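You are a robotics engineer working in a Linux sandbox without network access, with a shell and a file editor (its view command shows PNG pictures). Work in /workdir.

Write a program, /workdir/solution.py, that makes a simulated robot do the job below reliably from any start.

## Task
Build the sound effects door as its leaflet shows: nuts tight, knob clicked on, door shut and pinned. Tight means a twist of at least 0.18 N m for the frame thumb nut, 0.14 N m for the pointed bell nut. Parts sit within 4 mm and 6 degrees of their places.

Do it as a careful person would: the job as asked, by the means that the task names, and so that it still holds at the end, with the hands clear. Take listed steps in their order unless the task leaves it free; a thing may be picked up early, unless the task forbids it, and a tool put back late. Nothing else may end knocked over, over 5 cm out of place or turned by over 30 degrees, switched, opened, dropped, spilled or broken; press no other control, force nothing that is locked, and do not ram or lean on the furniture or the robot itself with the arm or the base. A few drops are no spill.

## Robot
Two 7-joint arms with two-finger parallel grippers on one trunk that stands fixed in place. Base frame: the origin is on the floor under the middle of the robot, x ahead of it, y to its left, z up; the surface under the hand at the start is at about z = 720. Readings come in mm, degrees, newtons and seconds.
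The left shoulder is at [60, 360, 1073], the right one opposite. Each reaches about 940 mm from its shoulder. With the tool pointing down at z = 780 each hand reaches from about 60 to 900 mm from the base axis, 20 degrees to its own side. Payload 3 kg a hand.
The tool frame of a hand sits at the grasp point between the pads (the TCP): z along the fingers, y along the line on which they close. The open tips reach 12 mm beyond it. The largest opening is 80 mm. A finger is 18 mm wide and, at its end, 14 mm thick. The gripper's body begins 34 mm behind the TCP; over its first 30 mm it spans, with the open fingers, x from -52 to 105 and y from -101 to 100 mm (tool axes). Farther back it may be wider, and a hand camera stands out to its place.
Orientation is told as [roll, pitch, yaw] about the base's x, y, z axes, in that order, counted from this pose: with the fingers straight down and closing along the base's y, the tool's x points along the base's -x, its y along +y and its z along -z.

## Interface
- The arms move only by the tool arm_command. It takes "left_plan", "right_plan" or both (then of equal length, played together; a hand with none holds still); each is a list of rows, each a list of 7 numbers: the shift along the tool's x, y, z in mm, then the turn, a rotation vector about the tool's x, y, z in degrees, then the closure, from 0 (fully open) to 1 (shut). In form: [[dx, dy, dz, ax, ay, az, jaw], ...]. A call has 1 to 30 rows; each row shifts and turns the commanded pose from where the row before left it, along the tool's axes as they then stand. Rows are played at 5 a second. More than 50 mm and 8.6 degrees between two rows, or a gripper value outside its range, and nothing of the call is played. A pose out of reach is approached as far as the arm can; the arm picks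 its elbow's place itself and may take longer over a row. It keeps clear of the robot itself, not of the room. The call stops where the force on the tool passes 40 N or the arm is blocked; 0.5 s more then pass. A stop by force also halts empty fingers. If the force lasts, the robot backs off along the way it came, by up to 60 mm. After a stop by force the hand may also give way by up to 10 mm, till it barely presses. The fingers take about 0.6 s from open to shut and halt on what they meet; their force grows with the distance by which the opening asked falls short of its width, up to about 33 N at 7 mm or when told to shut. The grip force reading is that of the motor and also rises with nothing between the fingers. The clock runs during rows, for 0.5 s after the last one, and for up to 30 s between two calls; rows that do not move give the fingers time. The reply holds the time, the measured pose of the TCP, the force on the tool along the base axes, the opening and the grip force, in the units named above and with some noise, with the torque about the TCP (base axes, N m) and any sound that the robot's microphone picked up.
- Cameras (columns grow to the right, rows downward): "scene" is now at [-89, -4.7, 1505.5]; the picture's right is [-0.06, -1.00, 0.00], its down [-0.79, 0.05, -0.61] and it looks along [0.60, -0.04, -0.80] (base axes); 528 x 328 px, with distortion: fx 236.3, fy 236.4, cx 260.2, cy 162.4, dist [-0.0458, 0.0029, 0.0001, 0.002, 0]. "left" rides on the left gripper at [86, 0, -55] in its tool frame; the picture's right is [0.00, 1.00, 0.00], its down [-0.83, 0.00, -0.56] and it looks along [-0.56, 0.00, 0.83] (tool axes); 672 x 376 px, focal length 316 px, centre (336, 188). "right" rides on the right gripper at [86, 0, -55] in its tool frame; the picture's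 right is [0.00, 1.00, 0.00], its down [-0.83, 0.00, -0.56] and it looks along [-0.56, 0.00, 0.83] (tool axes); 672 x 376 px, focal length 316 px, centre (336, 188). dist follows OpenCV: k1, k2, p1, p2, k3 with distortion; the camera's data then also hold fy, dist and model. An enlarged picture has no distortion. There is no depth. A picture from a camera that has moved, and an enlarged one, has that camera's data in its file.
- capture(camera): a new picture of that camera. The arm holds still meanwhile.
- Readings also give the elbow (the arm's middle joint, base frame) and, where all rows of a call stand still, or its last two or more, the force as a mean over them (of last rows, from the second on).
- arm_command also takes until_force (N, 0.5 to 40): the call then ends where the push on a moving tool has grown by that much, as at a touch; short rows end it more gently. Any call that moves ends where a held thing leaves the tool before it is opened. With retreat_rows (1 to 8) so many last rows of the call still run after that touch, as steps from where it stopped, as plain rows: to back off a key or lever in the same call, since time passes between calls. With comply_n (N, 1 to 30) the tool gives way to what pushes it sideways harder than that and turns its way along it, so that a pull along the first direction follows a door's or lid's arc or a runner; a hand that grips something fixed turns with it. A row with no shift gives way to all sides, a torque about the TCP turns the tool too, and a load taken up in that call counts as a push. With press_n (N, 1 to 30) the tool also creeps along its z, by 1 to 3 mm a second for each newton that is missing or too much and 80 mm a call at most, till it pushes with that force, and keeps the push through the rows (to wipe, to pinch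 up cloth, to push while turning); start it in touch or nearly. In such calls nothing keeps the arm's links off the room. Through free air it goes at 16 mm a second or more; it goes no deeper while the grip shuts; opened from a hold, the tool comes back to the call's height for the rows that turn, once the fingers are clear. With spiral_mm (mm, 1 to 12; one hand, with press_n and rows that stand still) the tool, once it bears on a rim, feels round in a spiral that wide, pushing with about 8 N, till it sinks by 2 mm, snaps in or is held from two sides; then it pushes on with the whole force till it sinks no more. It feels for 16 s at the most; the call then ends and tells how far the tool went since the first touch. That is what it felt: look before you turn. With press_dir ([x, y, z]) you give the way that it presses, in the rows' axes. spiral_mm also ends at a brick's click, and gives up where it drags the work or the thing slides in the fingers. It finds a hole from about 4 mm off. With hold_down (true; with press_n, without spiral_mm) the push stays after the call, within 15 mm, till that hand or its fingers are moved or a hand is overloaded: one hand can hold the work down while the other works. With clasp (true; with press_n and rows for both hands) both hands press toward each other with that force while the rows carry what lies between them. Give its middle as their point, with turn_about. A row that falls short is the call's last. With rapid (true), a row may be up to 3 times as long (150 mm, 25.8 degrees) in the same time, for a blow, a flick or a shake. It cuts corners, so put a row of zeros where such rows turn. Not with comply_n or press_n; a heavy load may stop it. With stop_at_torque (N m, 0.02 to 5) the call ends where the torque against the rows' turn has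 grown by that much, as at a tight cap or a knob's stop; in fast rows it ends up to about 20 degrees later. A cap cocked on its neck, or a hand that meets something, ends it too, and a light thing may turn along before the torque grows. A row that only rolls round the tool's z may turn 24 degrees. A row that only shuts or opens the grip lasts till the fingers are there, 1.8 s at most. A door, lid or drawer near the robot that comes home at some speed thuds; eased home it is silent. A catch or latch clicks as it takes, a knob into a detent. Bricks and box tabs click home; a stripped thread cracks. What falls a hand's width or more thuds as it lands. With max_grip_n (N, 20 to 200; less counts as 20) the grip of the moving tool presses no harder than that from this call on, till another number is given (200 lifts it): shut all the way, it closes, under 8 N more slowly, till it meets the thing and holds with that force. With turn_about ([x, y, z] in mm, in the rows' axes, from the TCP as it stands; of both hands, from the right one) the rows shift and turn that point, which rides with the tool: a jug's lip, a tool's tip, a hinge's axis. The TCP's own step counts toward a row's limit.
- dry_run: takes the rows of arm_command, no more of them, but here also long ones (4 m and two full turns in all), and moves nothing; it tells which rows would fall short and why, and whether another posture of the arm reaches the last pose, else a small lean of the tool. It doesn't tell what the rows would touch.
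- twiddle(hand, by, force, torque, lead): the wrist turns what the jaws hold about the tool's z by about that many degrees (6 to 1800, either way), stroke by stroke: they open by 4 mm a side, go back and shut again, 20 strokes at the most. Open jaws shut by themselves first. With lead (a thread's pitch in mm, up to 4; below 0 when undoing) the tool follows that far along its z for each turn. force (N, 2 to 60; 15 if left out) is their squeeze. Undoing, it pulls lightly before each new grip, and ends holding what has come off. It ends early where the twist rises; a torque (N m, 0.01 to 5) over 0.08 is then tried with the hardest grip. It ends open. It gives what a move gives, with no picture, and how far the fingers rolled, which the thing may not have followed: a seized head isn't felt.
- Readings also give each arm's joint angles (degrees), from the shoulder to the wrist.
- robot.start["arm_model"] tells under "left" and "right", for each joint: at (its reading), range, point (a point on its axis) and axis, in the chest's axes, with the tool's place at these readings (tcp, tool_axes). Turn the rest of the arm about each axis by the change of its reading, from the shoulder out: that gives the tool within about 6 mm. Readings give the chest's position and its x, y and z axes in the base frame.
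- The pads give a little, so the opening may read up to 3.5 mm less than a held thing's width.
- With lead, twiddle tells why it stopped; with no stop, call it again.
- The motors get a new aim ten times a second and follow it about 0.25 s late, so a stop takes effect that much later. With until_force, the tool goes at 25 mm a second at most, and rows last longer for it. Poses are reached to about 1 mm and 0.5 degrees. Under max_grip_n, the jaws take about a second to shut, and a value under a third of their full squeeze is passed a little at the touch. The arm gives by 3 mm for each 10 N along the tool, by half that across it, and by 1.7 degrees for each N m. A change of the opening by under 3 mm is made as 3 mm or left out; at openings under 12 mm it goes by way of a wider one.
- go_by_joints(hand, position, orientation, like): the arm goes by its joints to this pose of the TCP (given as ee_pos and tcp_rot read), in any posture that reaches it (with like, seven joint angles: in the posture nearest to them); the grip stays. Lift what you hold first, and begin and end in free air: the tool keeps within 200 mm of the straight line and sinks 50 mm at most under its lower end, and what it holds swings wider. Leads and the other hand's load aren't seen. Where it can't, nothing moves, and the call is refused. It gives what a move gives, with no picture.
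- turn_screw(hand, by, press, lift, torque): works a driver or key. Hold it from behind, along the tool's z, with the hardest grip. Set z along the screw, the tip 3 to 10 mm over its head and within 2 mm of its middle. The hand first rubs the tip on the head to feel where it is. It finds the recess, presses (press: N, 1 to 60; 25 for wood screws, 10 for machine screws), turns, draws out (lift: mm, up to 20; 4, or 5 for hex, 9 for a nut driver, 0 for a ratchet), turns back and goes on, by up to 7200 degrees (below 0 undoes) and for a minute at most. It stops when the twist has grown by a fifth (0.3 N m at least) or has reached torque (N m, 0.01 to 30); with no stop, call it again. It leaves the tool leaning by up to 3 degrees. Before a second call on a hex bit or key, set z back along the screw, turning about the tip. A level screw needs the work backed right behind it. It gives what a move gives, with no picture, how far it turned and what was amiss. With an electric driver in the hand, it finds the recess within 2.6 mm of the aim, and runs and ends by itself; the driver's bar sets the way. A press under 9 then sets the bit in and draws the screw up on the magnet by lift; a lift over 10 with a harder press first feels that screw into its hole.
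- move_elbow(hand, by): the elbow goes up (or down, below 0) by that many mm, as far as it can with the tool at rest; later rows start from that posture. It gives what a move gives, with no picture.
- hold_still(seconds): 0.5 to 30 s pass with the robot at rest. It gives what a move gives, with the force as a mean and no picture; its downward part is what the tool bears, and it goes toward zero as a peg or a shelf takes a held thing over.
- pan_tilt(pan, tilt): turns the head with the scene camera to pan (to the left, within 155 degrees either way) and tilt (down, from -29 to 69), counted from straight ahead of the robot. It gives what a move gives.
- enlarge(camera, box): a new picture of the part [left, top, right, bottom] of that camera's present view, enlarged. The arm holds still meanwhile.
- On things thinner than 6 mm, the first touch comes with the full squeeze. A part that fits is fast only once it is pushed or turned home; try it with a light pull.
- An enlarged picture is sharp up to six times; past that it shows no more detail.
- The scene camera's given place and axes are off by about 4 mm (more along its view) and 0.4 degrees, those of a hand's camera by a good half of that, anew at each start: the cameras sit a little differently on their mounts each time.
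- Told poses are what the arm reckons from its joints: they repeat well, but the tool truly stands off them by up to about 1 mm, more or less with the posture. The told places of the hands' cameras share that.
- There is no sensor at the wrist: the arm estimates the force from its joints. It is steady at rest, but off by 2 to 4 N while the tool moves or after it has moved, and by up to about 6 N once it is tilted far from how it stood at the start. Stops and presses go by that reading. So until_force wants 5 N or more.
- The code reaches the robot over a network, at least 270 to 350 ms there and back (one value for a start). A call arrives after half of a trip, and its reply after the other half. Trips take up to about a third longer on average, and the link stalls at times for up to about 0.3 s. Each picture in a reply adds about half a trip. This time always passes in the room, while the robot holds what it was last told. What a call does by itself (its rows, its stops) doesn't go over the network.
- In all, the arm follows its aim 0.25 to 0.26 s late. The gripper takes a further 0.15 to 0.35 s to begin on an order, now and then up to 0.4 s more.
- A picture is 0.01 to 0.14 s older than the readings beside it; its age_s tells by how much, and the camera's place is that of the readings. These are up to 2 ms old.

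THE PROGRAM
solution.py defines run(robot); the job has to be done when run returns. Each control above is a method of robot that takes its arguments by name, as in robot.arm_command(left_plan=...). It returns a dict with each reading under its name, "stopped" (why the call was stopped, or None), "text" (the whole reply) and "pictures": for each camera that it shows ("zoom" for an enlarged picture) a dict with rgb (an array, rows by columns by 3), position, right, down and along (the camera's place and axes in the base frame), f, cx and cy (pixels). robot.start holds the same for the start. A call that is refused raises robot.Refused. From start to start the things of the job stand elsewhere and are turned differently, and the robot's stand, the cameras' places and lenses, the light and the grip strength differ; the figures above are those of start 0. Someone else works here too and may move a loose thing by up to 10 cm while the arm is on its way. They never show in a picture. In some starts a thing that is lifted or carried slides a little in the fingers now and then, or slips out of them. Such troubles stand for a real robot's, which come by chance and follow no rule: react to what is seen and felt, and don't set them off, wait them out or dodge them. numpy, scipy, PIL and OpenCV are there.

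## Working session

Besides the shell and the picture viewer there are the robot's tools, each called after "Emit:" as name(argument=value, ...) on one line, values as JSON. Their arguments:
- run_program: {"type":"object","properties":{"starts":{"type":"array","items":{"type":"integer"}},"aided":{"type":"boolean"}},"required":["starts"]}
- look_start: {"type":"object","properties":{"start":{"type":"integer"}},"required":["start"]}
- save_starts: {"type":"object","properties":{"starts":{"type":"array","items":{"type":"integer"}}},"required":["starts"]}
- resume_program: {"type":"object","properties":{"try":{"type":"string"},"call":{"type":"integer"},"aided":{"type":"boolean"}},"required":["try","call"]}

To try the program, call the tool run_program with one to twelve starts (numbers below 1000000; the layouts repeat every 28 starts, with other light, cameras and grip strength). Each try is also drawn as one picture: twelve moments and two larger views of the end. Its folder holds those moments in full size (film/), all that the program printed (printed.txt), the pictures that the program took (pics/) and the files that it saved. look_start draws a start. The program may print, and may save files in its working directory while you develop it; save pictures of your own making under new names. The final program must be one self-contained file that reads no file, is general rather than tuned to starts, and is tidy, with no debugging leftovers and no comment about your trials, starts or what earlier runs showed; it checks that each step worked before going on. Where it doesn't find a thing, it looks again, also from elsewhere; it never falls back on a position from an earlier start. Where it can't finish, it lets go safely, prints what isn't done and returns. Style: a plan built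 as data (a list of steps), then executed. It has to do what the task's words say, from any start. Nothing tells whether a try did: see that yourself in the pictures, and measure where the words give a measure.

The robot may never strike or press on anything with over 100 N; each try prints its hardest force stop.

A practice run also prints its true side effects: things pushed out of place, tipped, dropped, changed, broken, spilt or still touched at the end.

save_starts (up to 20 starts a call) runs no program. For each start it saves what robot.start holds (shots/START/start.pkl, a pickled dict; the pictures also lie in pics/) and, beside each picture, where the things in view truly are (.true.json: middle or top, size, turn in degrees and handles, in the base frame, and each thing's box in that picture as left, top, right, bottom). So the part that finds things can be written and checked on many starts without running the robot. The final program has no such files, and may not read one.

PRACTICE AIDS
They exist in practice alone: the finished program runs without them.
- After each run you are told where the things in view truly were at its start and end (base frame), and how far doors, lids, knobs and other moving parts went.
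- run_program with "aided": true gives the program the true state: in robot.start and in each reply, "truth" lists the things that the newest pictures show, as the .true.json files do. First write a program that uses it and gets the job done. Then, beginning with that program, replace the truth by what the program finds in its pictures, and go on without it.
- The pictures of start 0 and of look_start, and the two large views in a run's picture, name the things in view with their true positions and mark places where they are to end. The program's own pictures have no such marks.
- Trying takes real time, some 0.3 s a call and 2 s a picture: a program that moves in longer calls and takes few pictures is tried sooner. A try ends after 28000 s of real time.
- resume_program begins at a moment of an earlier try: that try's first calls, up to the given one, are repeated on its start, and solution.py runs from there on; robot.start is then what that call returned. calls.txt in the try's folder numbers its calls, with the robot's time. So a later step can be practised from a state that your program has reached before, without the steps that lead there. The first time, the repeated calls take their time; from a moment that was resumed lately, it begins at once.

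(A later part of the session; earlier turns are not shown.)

```bash
cd /workdir && ls && wc -l src/* && cat src/80_skills*
```

```text
__pycache__
build.sh
dev
dev.pkl
log.txt
mont.py
pics
pk.py
runs
shots
sol_clean_k.py
solution.py
src
src_bak_a
src_bak_b
src_bak_c
src_bak_d
src_bak_e
src_bak_f
src_bak_g
src_bak_h
src_bak_i
src_bak_j
src_bak_k
start0
truthtab.py
v
    15 src/00_head.py
    79 src/10_geometry.py
   151 src/20_shapes.py
   204 src/30_parts.py
    78 src/40_picture.py
   128 src/45_fit.py
   245 src/47_find.py
   197 src/50_kinematics.py
   132 src/55_grips.py
   264 src/60_arm.py
   170 src/70_cell.py
   355 src/75_choice.py
   291 src/77_survey.py
   296 src/80_skills.py
   130 src/85_actions.py
    71 src/90_plan.py
    93 src/95_run.py
  2899 total


# ---------------------------------------------------------------- handling parts


def look_at(cell, arm, part, least=0.5):
    """Measures a part with a hand's camera, and tells whether it is where it was thought to be."""
    picture = arm.capture()
    closer = cell.enlarge(picture, part.middle(), 80) if part.kind in ROUND else []
    return not cell.measure([picture] + closer, [part], least=least)


def close_on(arm, part, grip, spin=np.eye(4)):
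    tool = part.pose @ spin @ grip.tool
    stopped = any(arm.line(goal, 4, until_force=7)["stopped"] for goal in (tool @ shift(0, 0, -25), tool))
    if not stopped:
        arm.set_opening(0)
    if stopped or not grip.width - 5 < arm.opening < grip.width + 2:
        grip.cost += 1
        let_go(arm, grip)
        raise Trouble(f"the {arm.side} hand has not got the {part.name}")
    arm.load, arm.grip, arm.in_hand = part, grip, inv(grip.tool)


def let_go(arm, grip):
    arm.load = None
    arm.set_opening(grip.opening)
    arm.glide(arm.pose @ shift(0, 0, -STAND_OFF), 10)


def check_hold(cell, arm):
    if not look_at(cell, arm, arm.load):
        raise Trouble(f"the {arm.load.name} is not seen in the {arm.side} hand")


def check_place(cell, arm, part):
    if not look_at(cell, arm, part, 0.4 if part.faint else 0.72):
        part.lose()
        raise Trouble(f"the {part.name} is not where it was")


def pick_up(cell, part, stand):
    arm = stand.arm
    arm.other.park()
    arm.set_opening(stand.grip.opening)
    arm.travel(stand.postures[0])
    part.spin(stand.symmetry)
    check_place(cell, arm, part)
    close_on(arm, part, stand.grip)
    arm.glide(shift(0, 0, LIFT) @ arm.pose, 8)
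    check_hold(cell, arm)


def hand_over(cell, part, giver, taker, postures):
    giving, taking, spin = postures
    taker.arm.park()
    giver.arm.travel(giving[1])
    check_hold(cell, giver.arm)
    taker.arm.set_opening(taker.grip.opening)
    taker.arm.travel(taking[0])
    if not look_at(cell, taker.arm, part):
        taker.grip.cost += 1
        raise Trouble(f"the {taker.arm.side} hand does not see the {part.name}")
    close_on(taker.arm, part, taker.grip, spin)
    let_go(giver.arm, giver.grip)
    part.spin(spin)
    giver.arm.park()
    check_hold(cell, taker.arm)


def fetch(cell, part, way):
    """Brings a part into the last hand of a way, and returns that stand."""
    if not cell.holder(part):
        pick_up(cell, part, way.stands[0])
    for giver, taker, postures in zip(way.stands, way.stands[1:], way.meetings):
        hand_over(cell, part, giver, taker, postures)
    return way.stands[-1]


def set_down(cell, part, stand, spot, rest):
    """Lowers a held part till it meets the table, and lets it go."""
    arm, pose = stand.arm, spot @ rest @ stand.symmetry
    arm.other.park()
    arm.travel(stand.postures[2])
    height = 8 if look_at(cell, arm, part) else 30
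    arm.glide(shift(0, 0, height) @ pose @ inv(arm.in_hand))
    if not arm.line(shift(0, 0, -height) @ pose @ inv(arm.in_hand), 1.5, until_force=5)["stopped"]:
        raise Trouble(f"the {part.name} meets no table")
    part.pose, part.rest = pose, rest @ stand.symmetry
    let_go(arm, stand.grip)
    check_place(cell, arm, part)


def move_to_better_spot(cell, step, cost_as_it_lies=np.inf):
    """Tells whether a better spot for the step's part was found."""
    part, found = cell[step.part], way_to_better_spot(cell, step, cost_as_it_lies)
    if found:
        way, spot, rest = found
        set_down(cell, part, fetch(cell, part, way), spot, rest)
    return bool(found)


def sweep_clear(cell, part):
    """Pushes a part that no hand can grip towards open ground; it has to be found anew afterwards."""
    found = best_sweep(cell, part)
    if not found:
        part.lose()
        raise Trouble(f"no hand reaches the {part.name}")
    arm, postures = found
    behind, pushed, away = arm.tool(postures[1:])
    arm.other.park()
    arm.set_opening(0)
    arm.travel(postures[0])
    if not arm.line(behind, 4, until_force=7)["stopped"]:
        arm.line(pushed, 4, until_force=8)
    moved = (arm.pose[:3, 3] - behind[:3, 3]) * (1, 1, 0)
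    arm.glide(shift(away[:3, 3] - pushed[:3, 3]) @ arm.pose, 8)
    part.pose = shift(moved) @ part.pose
    arm.park()
    part.lose()


def put_away(cell, arm):
    """Sets a hand's load down on a free spot: lying if the hand can lay it, or else as it hangs."""
    part = arm.load
    for rest in RESTS[part.kind] + [resting(part.kind, part.pose[2, :3])]:
        spots = free_spots(cell, part, rest)
        for spot in [*spots[:12], *CHANCE.permutation(spots[12:])[:40]]:
            for stand in picks(cell, part, spot @ rest, [arm.grip]):
                if stand.arm is arm:
                    return set_down(cell, part, stand, spot, rest)
    raise Trouble(f"no free spot is found for the {part.name}")


# ---------------------------------------------------------------- fitting parts

THREAD_PITCH, TURNS_AT_A_GO = 1.0, 1.5
# Each go at a nut: the fingers' squeeze (N), and the twist to stop at as a multiple of the one asked for.
GOES = 3 * [(15, 1.4)] + 5 * [(60, 1.4)] + 2 * [(60, 1.2)]


class Fitting:
    """The work on one step, once a hand holds its part."""

    def __init__(self, cell, step, stand):
        self.cell, self.step, self.stand, self.planned_seat = cell, step, stand, step.seat(cell)
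        self.arm, self.part = stand.arm, cell[step.part]

    def tool(self, height, aside=(0, 0, 0), spin=0):
        """The tool's pose with the part so high over its seat."""
        over = shift(np.add(aside, height * Z)) @ turn(Z, spin)
        return self.step.seat(self.cell) @ over @ self.stand.symmetry @ inv(self.arm.in_hand)

    def height(self):
        return apply(inv(self.step.seat(self.cell)), self.part.pose[:3, 3])[2]

    def pictures(self, arm, closely=True):
        picture = arm.capture()
        marks = apply(self.part.pose, self.step.marks) if closely else ()
        return [picture] + [closer for mark in marks for closer in self.cell.enlarge(picture, mark, 75)]

    def measure(self, pictures):
        """Measures the part and all that is built."""
        things = [self.part] + [thing for thing in self.cell.built() if thing is not self.part]
        unseen = self.cell.measure(pictures, things, needed=[self.part, self.cell[self.step.host], self.cell["plinth"]])
        if unseen:
            raise Trouble(f"the {unseen[0].name} is not where it should be")

    def hover(self, posts):
        """Brings the part to just over its place and measures it there."""
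        watcher = self.arm.other
        watcher.park()
        self.arm.travel(self.stand.postures[0])
        watcher.travel(posts[-1])
        small = self.part.kind in ROUND
        self.measure(self.pictures(self.arm, small) + self.pictures(watcher, small))
        self.arm.glide(self.step.standing_off(self.cell) @ self.tool(self.step.depth + HOVER))
        self.arm.glide(self.tool(self.step.depth + HOVER), 8)
        pictures = self.pictures(self.arm)
        for posture in posts[::-1]:
            watcher.travel(posture)
            pictures += self.pictures(watcher)
        self.measure(pictures)

    def enter(self, down_to, force):
        self.arm.glide(self.tool(self.step.depth + 3), 3)
        return self.arm.line(self.tool(down_to), 2, until_force=force)

    def bears(self):
        """Whether a part that is pressed past its seat has come to bear on it."""
        return -1.5 < self.height() < 2.5

    def release(self):
        self.part.fitted_by = self.step
        let_go(self.arm, self.stand.grip)

    def lower(self):
        """Lets a part down into its place, and wiggles it if it binds on the way."""
        self.enter(-2.5, 12)
        if 2.5 < self.height() < self.step.depth - 2:
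            heights = np.arange(self.height(), -2.5, -1.0)
            self.arm.play([self.tool(height, spin=0.7 * np.sin(k * np.pi / 3)) for k, height in enumerate(heights)],
                          until_force=24)
        if not self.bears():
            raise Trouble(f"the {self.part.name} does not go in")
        self.release()
        self.part.pose = self.step.seat(self.cell) @ self.stand.symmetry

    def hang(self):
        self.enter(-2.5, 12)
        if not self.bears():
            raise Trouble("the door does not go onto its pintles")
        self.arm.line(door_seat(self.cell, self.cell.ajar - NEARLY_SHUT) @ inv(self.arm.in_hand), 2)
        self.release()

    def click(self):
        """Squeezes the knob home between its hand and the other hand's fingertips behind the door."""
        worker, backer, seat, postures = self.arm, self.arm.other, self.step.seat(self.cell), self.stand.backing
        push, moved = -seat[:3, 2], seat @ inv(self.planned_seat)
        backer.set_opening(0)
        backer.travel(postures[0])
        backer.glide(shift(-8.5 * push) @ moved @ backer.tool(postures[1]), 5)
        self.enter(2, 8)
        if self.height() > 5:
            raise Trouble("the knob does not go onto its spindle")
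        aims, before = {arm: arm.pose[:3, 3] for arm in (worker, backer)}, worker.reading("ft_force")
        moves, heard = {worker: 1.2 * push, backer: -1.0 * push}, None
        while not heard and (before - worker.reading("ft_force")) @ push < 34 and self.height() > -10:
            heard = self.cell.nudge(moves).get("heard")
            aims = {arm: aims[arm] + moves[arm] for arm in aims}
        self.cell.nudge({arm: ((arm.pose[:3, 3] - aims[arm]) @ push + 3 * (arm is backer)) * push for arm in aims}, 3)
        backer.glide(backer.tool(postures[0]))
        if not heard:
            raise Trouble("the knob does not click")
        self.part.fast = True
        self.release()

    def bolt(self):
        """Sets the pin into the hasp, leads the hasp over the latch and lets the pin drop through both."""
        self.enter(PIN_SHANK - 6.5, 8)
        if self.height() > PIN_SHANK - 4.5:
            raise Trouble("the pin does not go into the hasp")
        self.cell.move(self.cell["door"], door_seat(self.cell, 0))
        latch = apply(self.cell["latch post"].pose, LATCH_EYE)
        aside = apply(inv(self.step.seat(self.cell)), latch) * (1, 1, 0)
        self.arm.line(self.tool(PIN_SHANK - 7.5, aside), 1.5, until_force=8)
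        self.arm.line(self.tool(self.step.drop, aside), 2, until_force=8)
        if self.height() > self.step.drop + 2:
            raise Trouble("the pin does not go into the latch")
        self.release()
        self.part.pose = self.step.seat(self.cell) @ self.stand.symmetry

    def screw(self):
        """Sets a nut on its stud and turns it tight."""
        self.enter(2, 6)
        if self.height() > self.step.depth - 2.5:
            raise Trouble(f"the {self.part.name} does not go onto its stud")
        if self.height() < 3.5:
            self.part.in_doubt = True
            raise Trouble(f"the {self.part.name} meets no thread, so it may be upside down")
        self.part.fitted_by, self.arm.load = self.step, None
        self.tighten()

    def tighten(self):
        """Turns a nut that stands on its stud till its twist has twice been well over what is asked.

        The hand is set anew on the stud's axis after each few strokes, since it wanders while it turns.
        """
        arm, grip, height, times_tight = self.arm, self.stand.grip, self.height(), 0
        arm.set_opening(grip.opening)
        arm.other.park()
        for squeeze, margin in GOES:
            self.part.pose = self.step.seat(self.cell) @ shift(0, 0, height) @ self.stand.symmetry
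            tool = shift(Z) @ self.part.pose @ grip.tool
            arm.glide(frame((align(arm.pose[:3, 2], tool[:3, 2]) @ arm.pose)[:3, :3], tool[:3, 3]), 4)
            stopped = self.cell.call("twiddle", hand=arm.side, by=360 * TURNS_AT_A_GO, lead=THREAD_PITCH,
                                     force=squeeze, torque=margin * self.step.torque)["stopped"] or ""
            arm.jaw, height = 1 - arm.opening / 80, max(height - TURNS_AT_A_GO * THREAD_PITCH, 0)
            tight = "torque asked for" in stopped
            times_tight += tight
            if times_tight == 2 or stopped and not tight:
                break
        self.part.fast = times_tight > 0
        self.release()
        if not self.part.fast:
            raise Trouble(f"the {self.part.name} does not get tight")
        self.part.pose = self.step.seat(self.cell) @ self.stand.symmetry

    def carry_out(self, posts):
        self.hover(posts)
        try:
            self.step.drive(self)
        except Trouble:
            if self.arm.load:
                self.arm.line(self.tool(self.step.depth + HOVER), 3)
            raise
```

```bash
cd /workdir && cat src/85_actions* src/90_plan* src/95_run*
```

```text
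# ---------------------------------------------------------------- the actions of the plan


def bring_within_reach(cell, step):
    """Moves a part to a better spot now, if it can, where it could not be fitted well from where it lies."""
    part = cell[step.part]
    with foreseeing(cell, step):
        cost = np.inf if cell.holder(part) else way_to_fit(cell, step).cost
    part.handy = cost < GOOD_ENOUGH or move_to_better_spot(cell, step, cost)
    if cell.holder(part):
        put_away(cell, cell.holder(part))


def look_over(cell, part):
    """Pictures of a part from wherever a hand sees it well."""
    picture = hand_view(cell, part.middle(), 280, 50)
    if picture is None:
        raise Trouble(f"no hand can see the {part.name}")
    return [picture] + cell.enlarge(picture, part.middle(), 140)


def seen_on_frame(cell, part, pictures, least=0.5):
    things = [part] + [thing for thing in cell.built() if thing is not part]
    return not cell.measure(pictures, things, needed=[part], least=least)


def inspect(cell, step, pictures):
    """Checks that a part sits in its place."""
    part = cell[step.part]
    if not seen_on_frame(cell, part, pictures):
        part.lose()
        raise Trouble(f"the {part.name} is not seen in its place")
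    error = inv(step.seat(cell)) @ part.pose
    if np.linalg.norm(apply(error, step.pivot) - step.pivot) > 3.5 or angle_between(error[:3, 2], Z) > 5:
        part.fast = False
        if not step.torque:
            part.rest_as_it_is()
        raise Trouble(f"the {part.name} is not home")


def found_in_place(cell, step):
    """Whether a part that was lost close to its place is there after all, or on the way in."""
    part, seat = cell[step.part], step.seat(cell)
    if np.linalg.norm(apply(seat, part.centre) - part.last_seen) > 100 or step.backed and not part.fast:
        return False
    with supposing(cell):
        part.pose = seat
        pictures = look_over(cell, part)
    for height in np.arange(0, step.depth, 5):
        part.pose, part.fitted_by = seat @ shift(0, 0, height), step
        if seen_on_frame(cell, part, pictures, CONFIRMED):
            return True
    part.pose, part.fitted_by = None, None
    return False


def tighten_again(cell, step):
    stand = min(placings(cell, step), key=lambda stand: stand.cost, default=None)
    if not stand:
        raise Trouble(f"no hand reaches the {step.part}")
    fitting = Fitting(cell, step, stand)
    stand.arm.travel(stand.postures[0])
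    if not seen_on_frame(cell, fitting.part, fitting.pictures(stand.arm)):
        fitting.part.lose()
        raise Trouble(f"the {step.part} is not seen on its stud")
    fitting.tighten()


def make_room(cell, part):
    """Moves a neighbour away that keeps the hands from a part, and tells whether that was done."""
    for step in PLAN[len(cell.done):]:
        other = cell[step.part]
        if other is not part and other in cell.loose() and near_to(part.points(), other.points(), 70).any():
            with supposing(cell):
                other.pose = None
                freed = picks(cell, part, part.pose)
            if freed and persist(cell, move_to_better_spot, step):
                return True
    return False


def fit_part(cell, step):
    part = cell[step.part]
    if part.fitted_by:
        if step.torque and not part.fast:
            tighten_again(cell, step)
        return inspect(cell, step, look_over(cell, part))
    way, posts = watched_way(cell, step)
    if not way and move_to_better_spot(cell, step):
        way, posts = watched_way(cell, step)
    if not way:
        if not cell.holder(part) and not make_room(cell, part):
            sweep_clear(cell, part)
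        raise Trouble(f"no way was found to fit the {part.name}")
    fitting = Fitting(cell, step, way.stands[-1])
    fetch(cell, part, way)
    fitting.carry_out(posts)
    inspect(cell, step, fitting.pictures(fitting.arm) + fitting.pictures(fitting.arm.other, not step.torque))
    fitting.arm.other.park()


def door_ajar(cell):
    return -azimuth((inv(cell["hinge post"].pose) @ cell["door"].pose)[:2, 0])


def shut_door(cell, step):
    """Takes an open door by its top and swings it to."""
    door = cell["door"]
    if door_ajar(cell) < NEARLY_SHUT + 2:
        return
    stand = min(swings(cell, door_ajar(cell)), key=lambda stand: stand.cost, default=None)
    if not stand:
        raise Trouble("no hand can shut the door")
    arm = stand.arm
    arm.other.park()
    arm.set_opening(stand.grip.opening)
    arm.travel(stand.postures[0])
    if cell.measure([arm.capture()], cell.built(), needed=[door]):
        raise Trouble("the door is not where it was")
    close_on(arm, door, stand.grip)
    start, ajar = arm.pose, door_ajar(cell)
    try:
        arm.expect_free(arm.play([door_seat(cell, angle) @ inv(door_seat(cell, ajar)) @ start
                                  for angle in np.linspace(ajar, 0.5, int(ajar / 2) + 2)[1:]]))
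    finally:
        let_go(arm, stand.grip)
    if cell.measure([arm.capture()], cell.built(), needed=[door]) or door_ajar(cell) > NEARLY_SHUT + 2:
        raise Trouble("the door is not shut")


# ---------------------------------------------------------------- the plan


@dataclass(eq=False)
class Step:
    """One step of the leaflet. A part that is fitted goes in along its own -z."""
    title: str
    part: str
    host: str                       # what it is fitted to
    seat: object                    # its pose at the end of the step, as a function of the cell
    depth: float = 0                # how far it goes in from the first contact
    marks: tuple = ((0, 0, 0),)     # its points that make that contact
    drive: object = Fitting.lower   # how it is taken home
    action: object = fit_part
    tilt: float = 120               # how far the tool may lean from the part's axis
    lead_in: tuple = (0, 0, 35)     # from where, in its host's axes, it comes to hover over its seat
    backed: float = 0               # how far behind its seat the other hand takes the push
    torque: float = 0               # the twist (N m) from which it is tight
    drop: float = 0                 # how far short of its seat it may be let go
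    pivot: tuple = (0, 0, 0)        # round which point it has play once it is in
    play: tuple = (0.5, 0.5, 1.5, 1, 1, 0.01)

    def standing_off(self, cell):
        """The shift from where the part hovers to where it is led in from."""
        return shift(cell[self.host].pose[:3, :3] @ self.lead_in)


def on(host, pose):
    return lambda cell: cell[host].pose @ pose


def door_seat(cell, ajar=NEARLY_SHUT):
    return cell["hinge post"].pose @ shift(PINTLE) @ turn(Z, -ajar) @ shift(-KNUCKLE)


def lintel_seat(cell):
    left, right = (apply(cell[post].pose, POST_HEIGHT * Z) for post in ("hinge post", "latch post"))
    return shift((left + right) / 2) @ turn(Z, azimuth(right - left))


def post_step(post, x):
    return Step(f"stand the {post} in its socket", post, "plinth", on("plinth", shift(x, SOCKET_Y, 0)),
                TENON_LENGTH, ((0, 0, -TENON_LENGTH),), play=(0.3, 0.3, 1.5, 0.7, 0.7, 1))


def nut_step(nut, post):
    return Step(f"tighten a thumb nut on the {post}", nut, post, on(post, shift(0, 0, POST_HEIGHT + LINTEL_HEIGHT)),
                STUD_TOP - POST_HEIGHT - LINTEL_HEIGHT, drive=Fitting.screw, tilt=NUT_LEAN, torque=0.18)


HINGED = {"pivot": KNUCKLE, "play": (0.4, 0.4, 1.5, 0.4, 0.4, 4)}
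PLAN = [
    post_step("hinge post", -SOCKET_X),
    post_step("latch post", SOCKET_X),
    Step("hang the door", "door", "hinge post", lambda cell: door_seat(cell, cell.ajar),
         20.2, (KNUCKLE, KNUCKLE + HINGE_SPACING * Z), Fitting.hang, lead_in=(0, -50, 0), **HINGED),
    Step("click the knob on", "knob", "door", on("door", SPINDLE), 9.3, drive=Fitting.click, tilt=60,
         lead_in=(0, -35, 0), backed=DOOR_BACK),
    Step("shut the door", "door", "hinge post", door_seat, drive=None, action=shut_door, **HINGED),
    Step("pin the door", "pin", "door", on("door", shift(HASP_EYE - PIN_SHANK * Z)), PIN_SHANK, drive=Fitting.bolt,
         tilt=90, lead_in=(0, 0, 20), drop=9, pivot=(0, 0, PIN_SHANK), play=(0.5, 0.5, 1.5, 3, 3, 0.01)),
    Step("lay the lintel on the posts", "lintel", "plinth", lintel_seat, STUD_TOP - POST_HEIGHT,
         ((-SOCKET_X, 0, 0), (SOCKET_X, 0, 0)), tilt=20, play=(1, 1, 1.5, 0.5, 0.5, 0.5)),
    nut_step("first nut", "hinge post"),
    nut_step("second nut", "latch post"),
    Step("put the dome on", "dome", "lintel", on("lintel", shift(0, 0, DOME_SEAT)), BELL_STUD_TOP - DOME_SEAT, tilt=45),
    Step("tighten the bell nut", "bell nut", "lintel", on("lintel", shift(0, 0, DOME_SEAT + DOME_HEIGHT)),
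         BELL_STUD_TOP - DOME_SEAT - DOME_HEIGHT, drive=Fitting.screw, tilt=NUT_LEAN, torque=0.14),
]


# ---------------------------------------------------------------- carrying out the plan

TRIES = 8


def feel_hands(cell):
    """Notes what has slipped out of a hand."""
    for arm in cell.arms:
        if arm.load:
            arm.play([arm.pose] * 5)
            if arm.opening < 1.5:
                arm.load.lose()
                arm.load = None


def look_round(cell, part):
    """Finds the parts anew that a fallen one has knocked aside."""
    for other in cell.loose():
        if other is not part and not other.firm and near_to(part.points(), other.points(), 25).any():
            if cell.measure(look_over(cell, other), [other], least=CONFIRMED):
                other.lose()
                locate(cell, other, other.last_seen, fallen=True)


def recover(cell, step, afresh):
    """Takes the hands away after trouble, and finds the frame, the step's part and what has moved."""
    feel_hands(cell)
    part = cell[step.part]
    for arm in cell.arms:
        if arm.load and (afresh or arm.load is not part or part.in_doubt or not look_at(cell, arm, part)):
            put_away(cell, arm)
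    if part.in_doubt:
        part.lose()
    look_again(cell)
    for thing in cell.loose():
        thing.handy = False
    if part.pose is None and not found_in_place(cell, step):
        locate(cell, part, part.last_seen, fallen=True)
        part.faint = np.linalg.norm(part.middle() - part.last_seen) < 8
        look_round(cell, part)


def persist(cell, action, step):
    for attempt in range(TRIES):
        try:
            if attempt or cell[step.part].pose is None:
                recover(cell, step, afresh=attempt % 3 == 0)
            return action(cell, step)
        except Trouble as trouble:
            print(f"Trouble with the step '{step.title}': {trouble}.")
    raise Trouble(f"the step '{step.title}' is given up")


def prepare(cell):
    for _ in range(3):
        try:
            find_kit(cell)
            return choose_ajar(cell)
        except Trouble as trouble:
            print(f"Trouble with finding the kit: {trouble}.")
    raise Trouble("the kit is not found")


def stand_down(cell):
    """Sets down what is still held and takes the hands away."""
    for _ in range(TRIES):
        try:
            feel_hands(cell)
            for arm in cell.arms:
                if arm.load:
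                    put_away(cell, arm)
            return cell.park()
        except Trouble as trouble:
            print(f"Trouble with clearing the hands: {trouble}.")


def run(robot):
    cell = Cell(robot)
    try:
        prepare(cell)
        for step in PLAN:
            for coming in 2 * PLAN[len(cell.done):]:
                if coming.drive and not cell[coming.part].handy:
                    persist(cell, bring_within_reach, coming)
            persist(cell, step.action, step)
            cell.done.append(step)
    except Trouble as trouble:
        print(f"Stopping: {trouble}.")
    stand_down(cell)
    left = [step.title for step in PLAN[len(cell.done):]]
    print(f"Not done: {'; '.join(left)}." if left else "The door is built, shut and pinned.")
```

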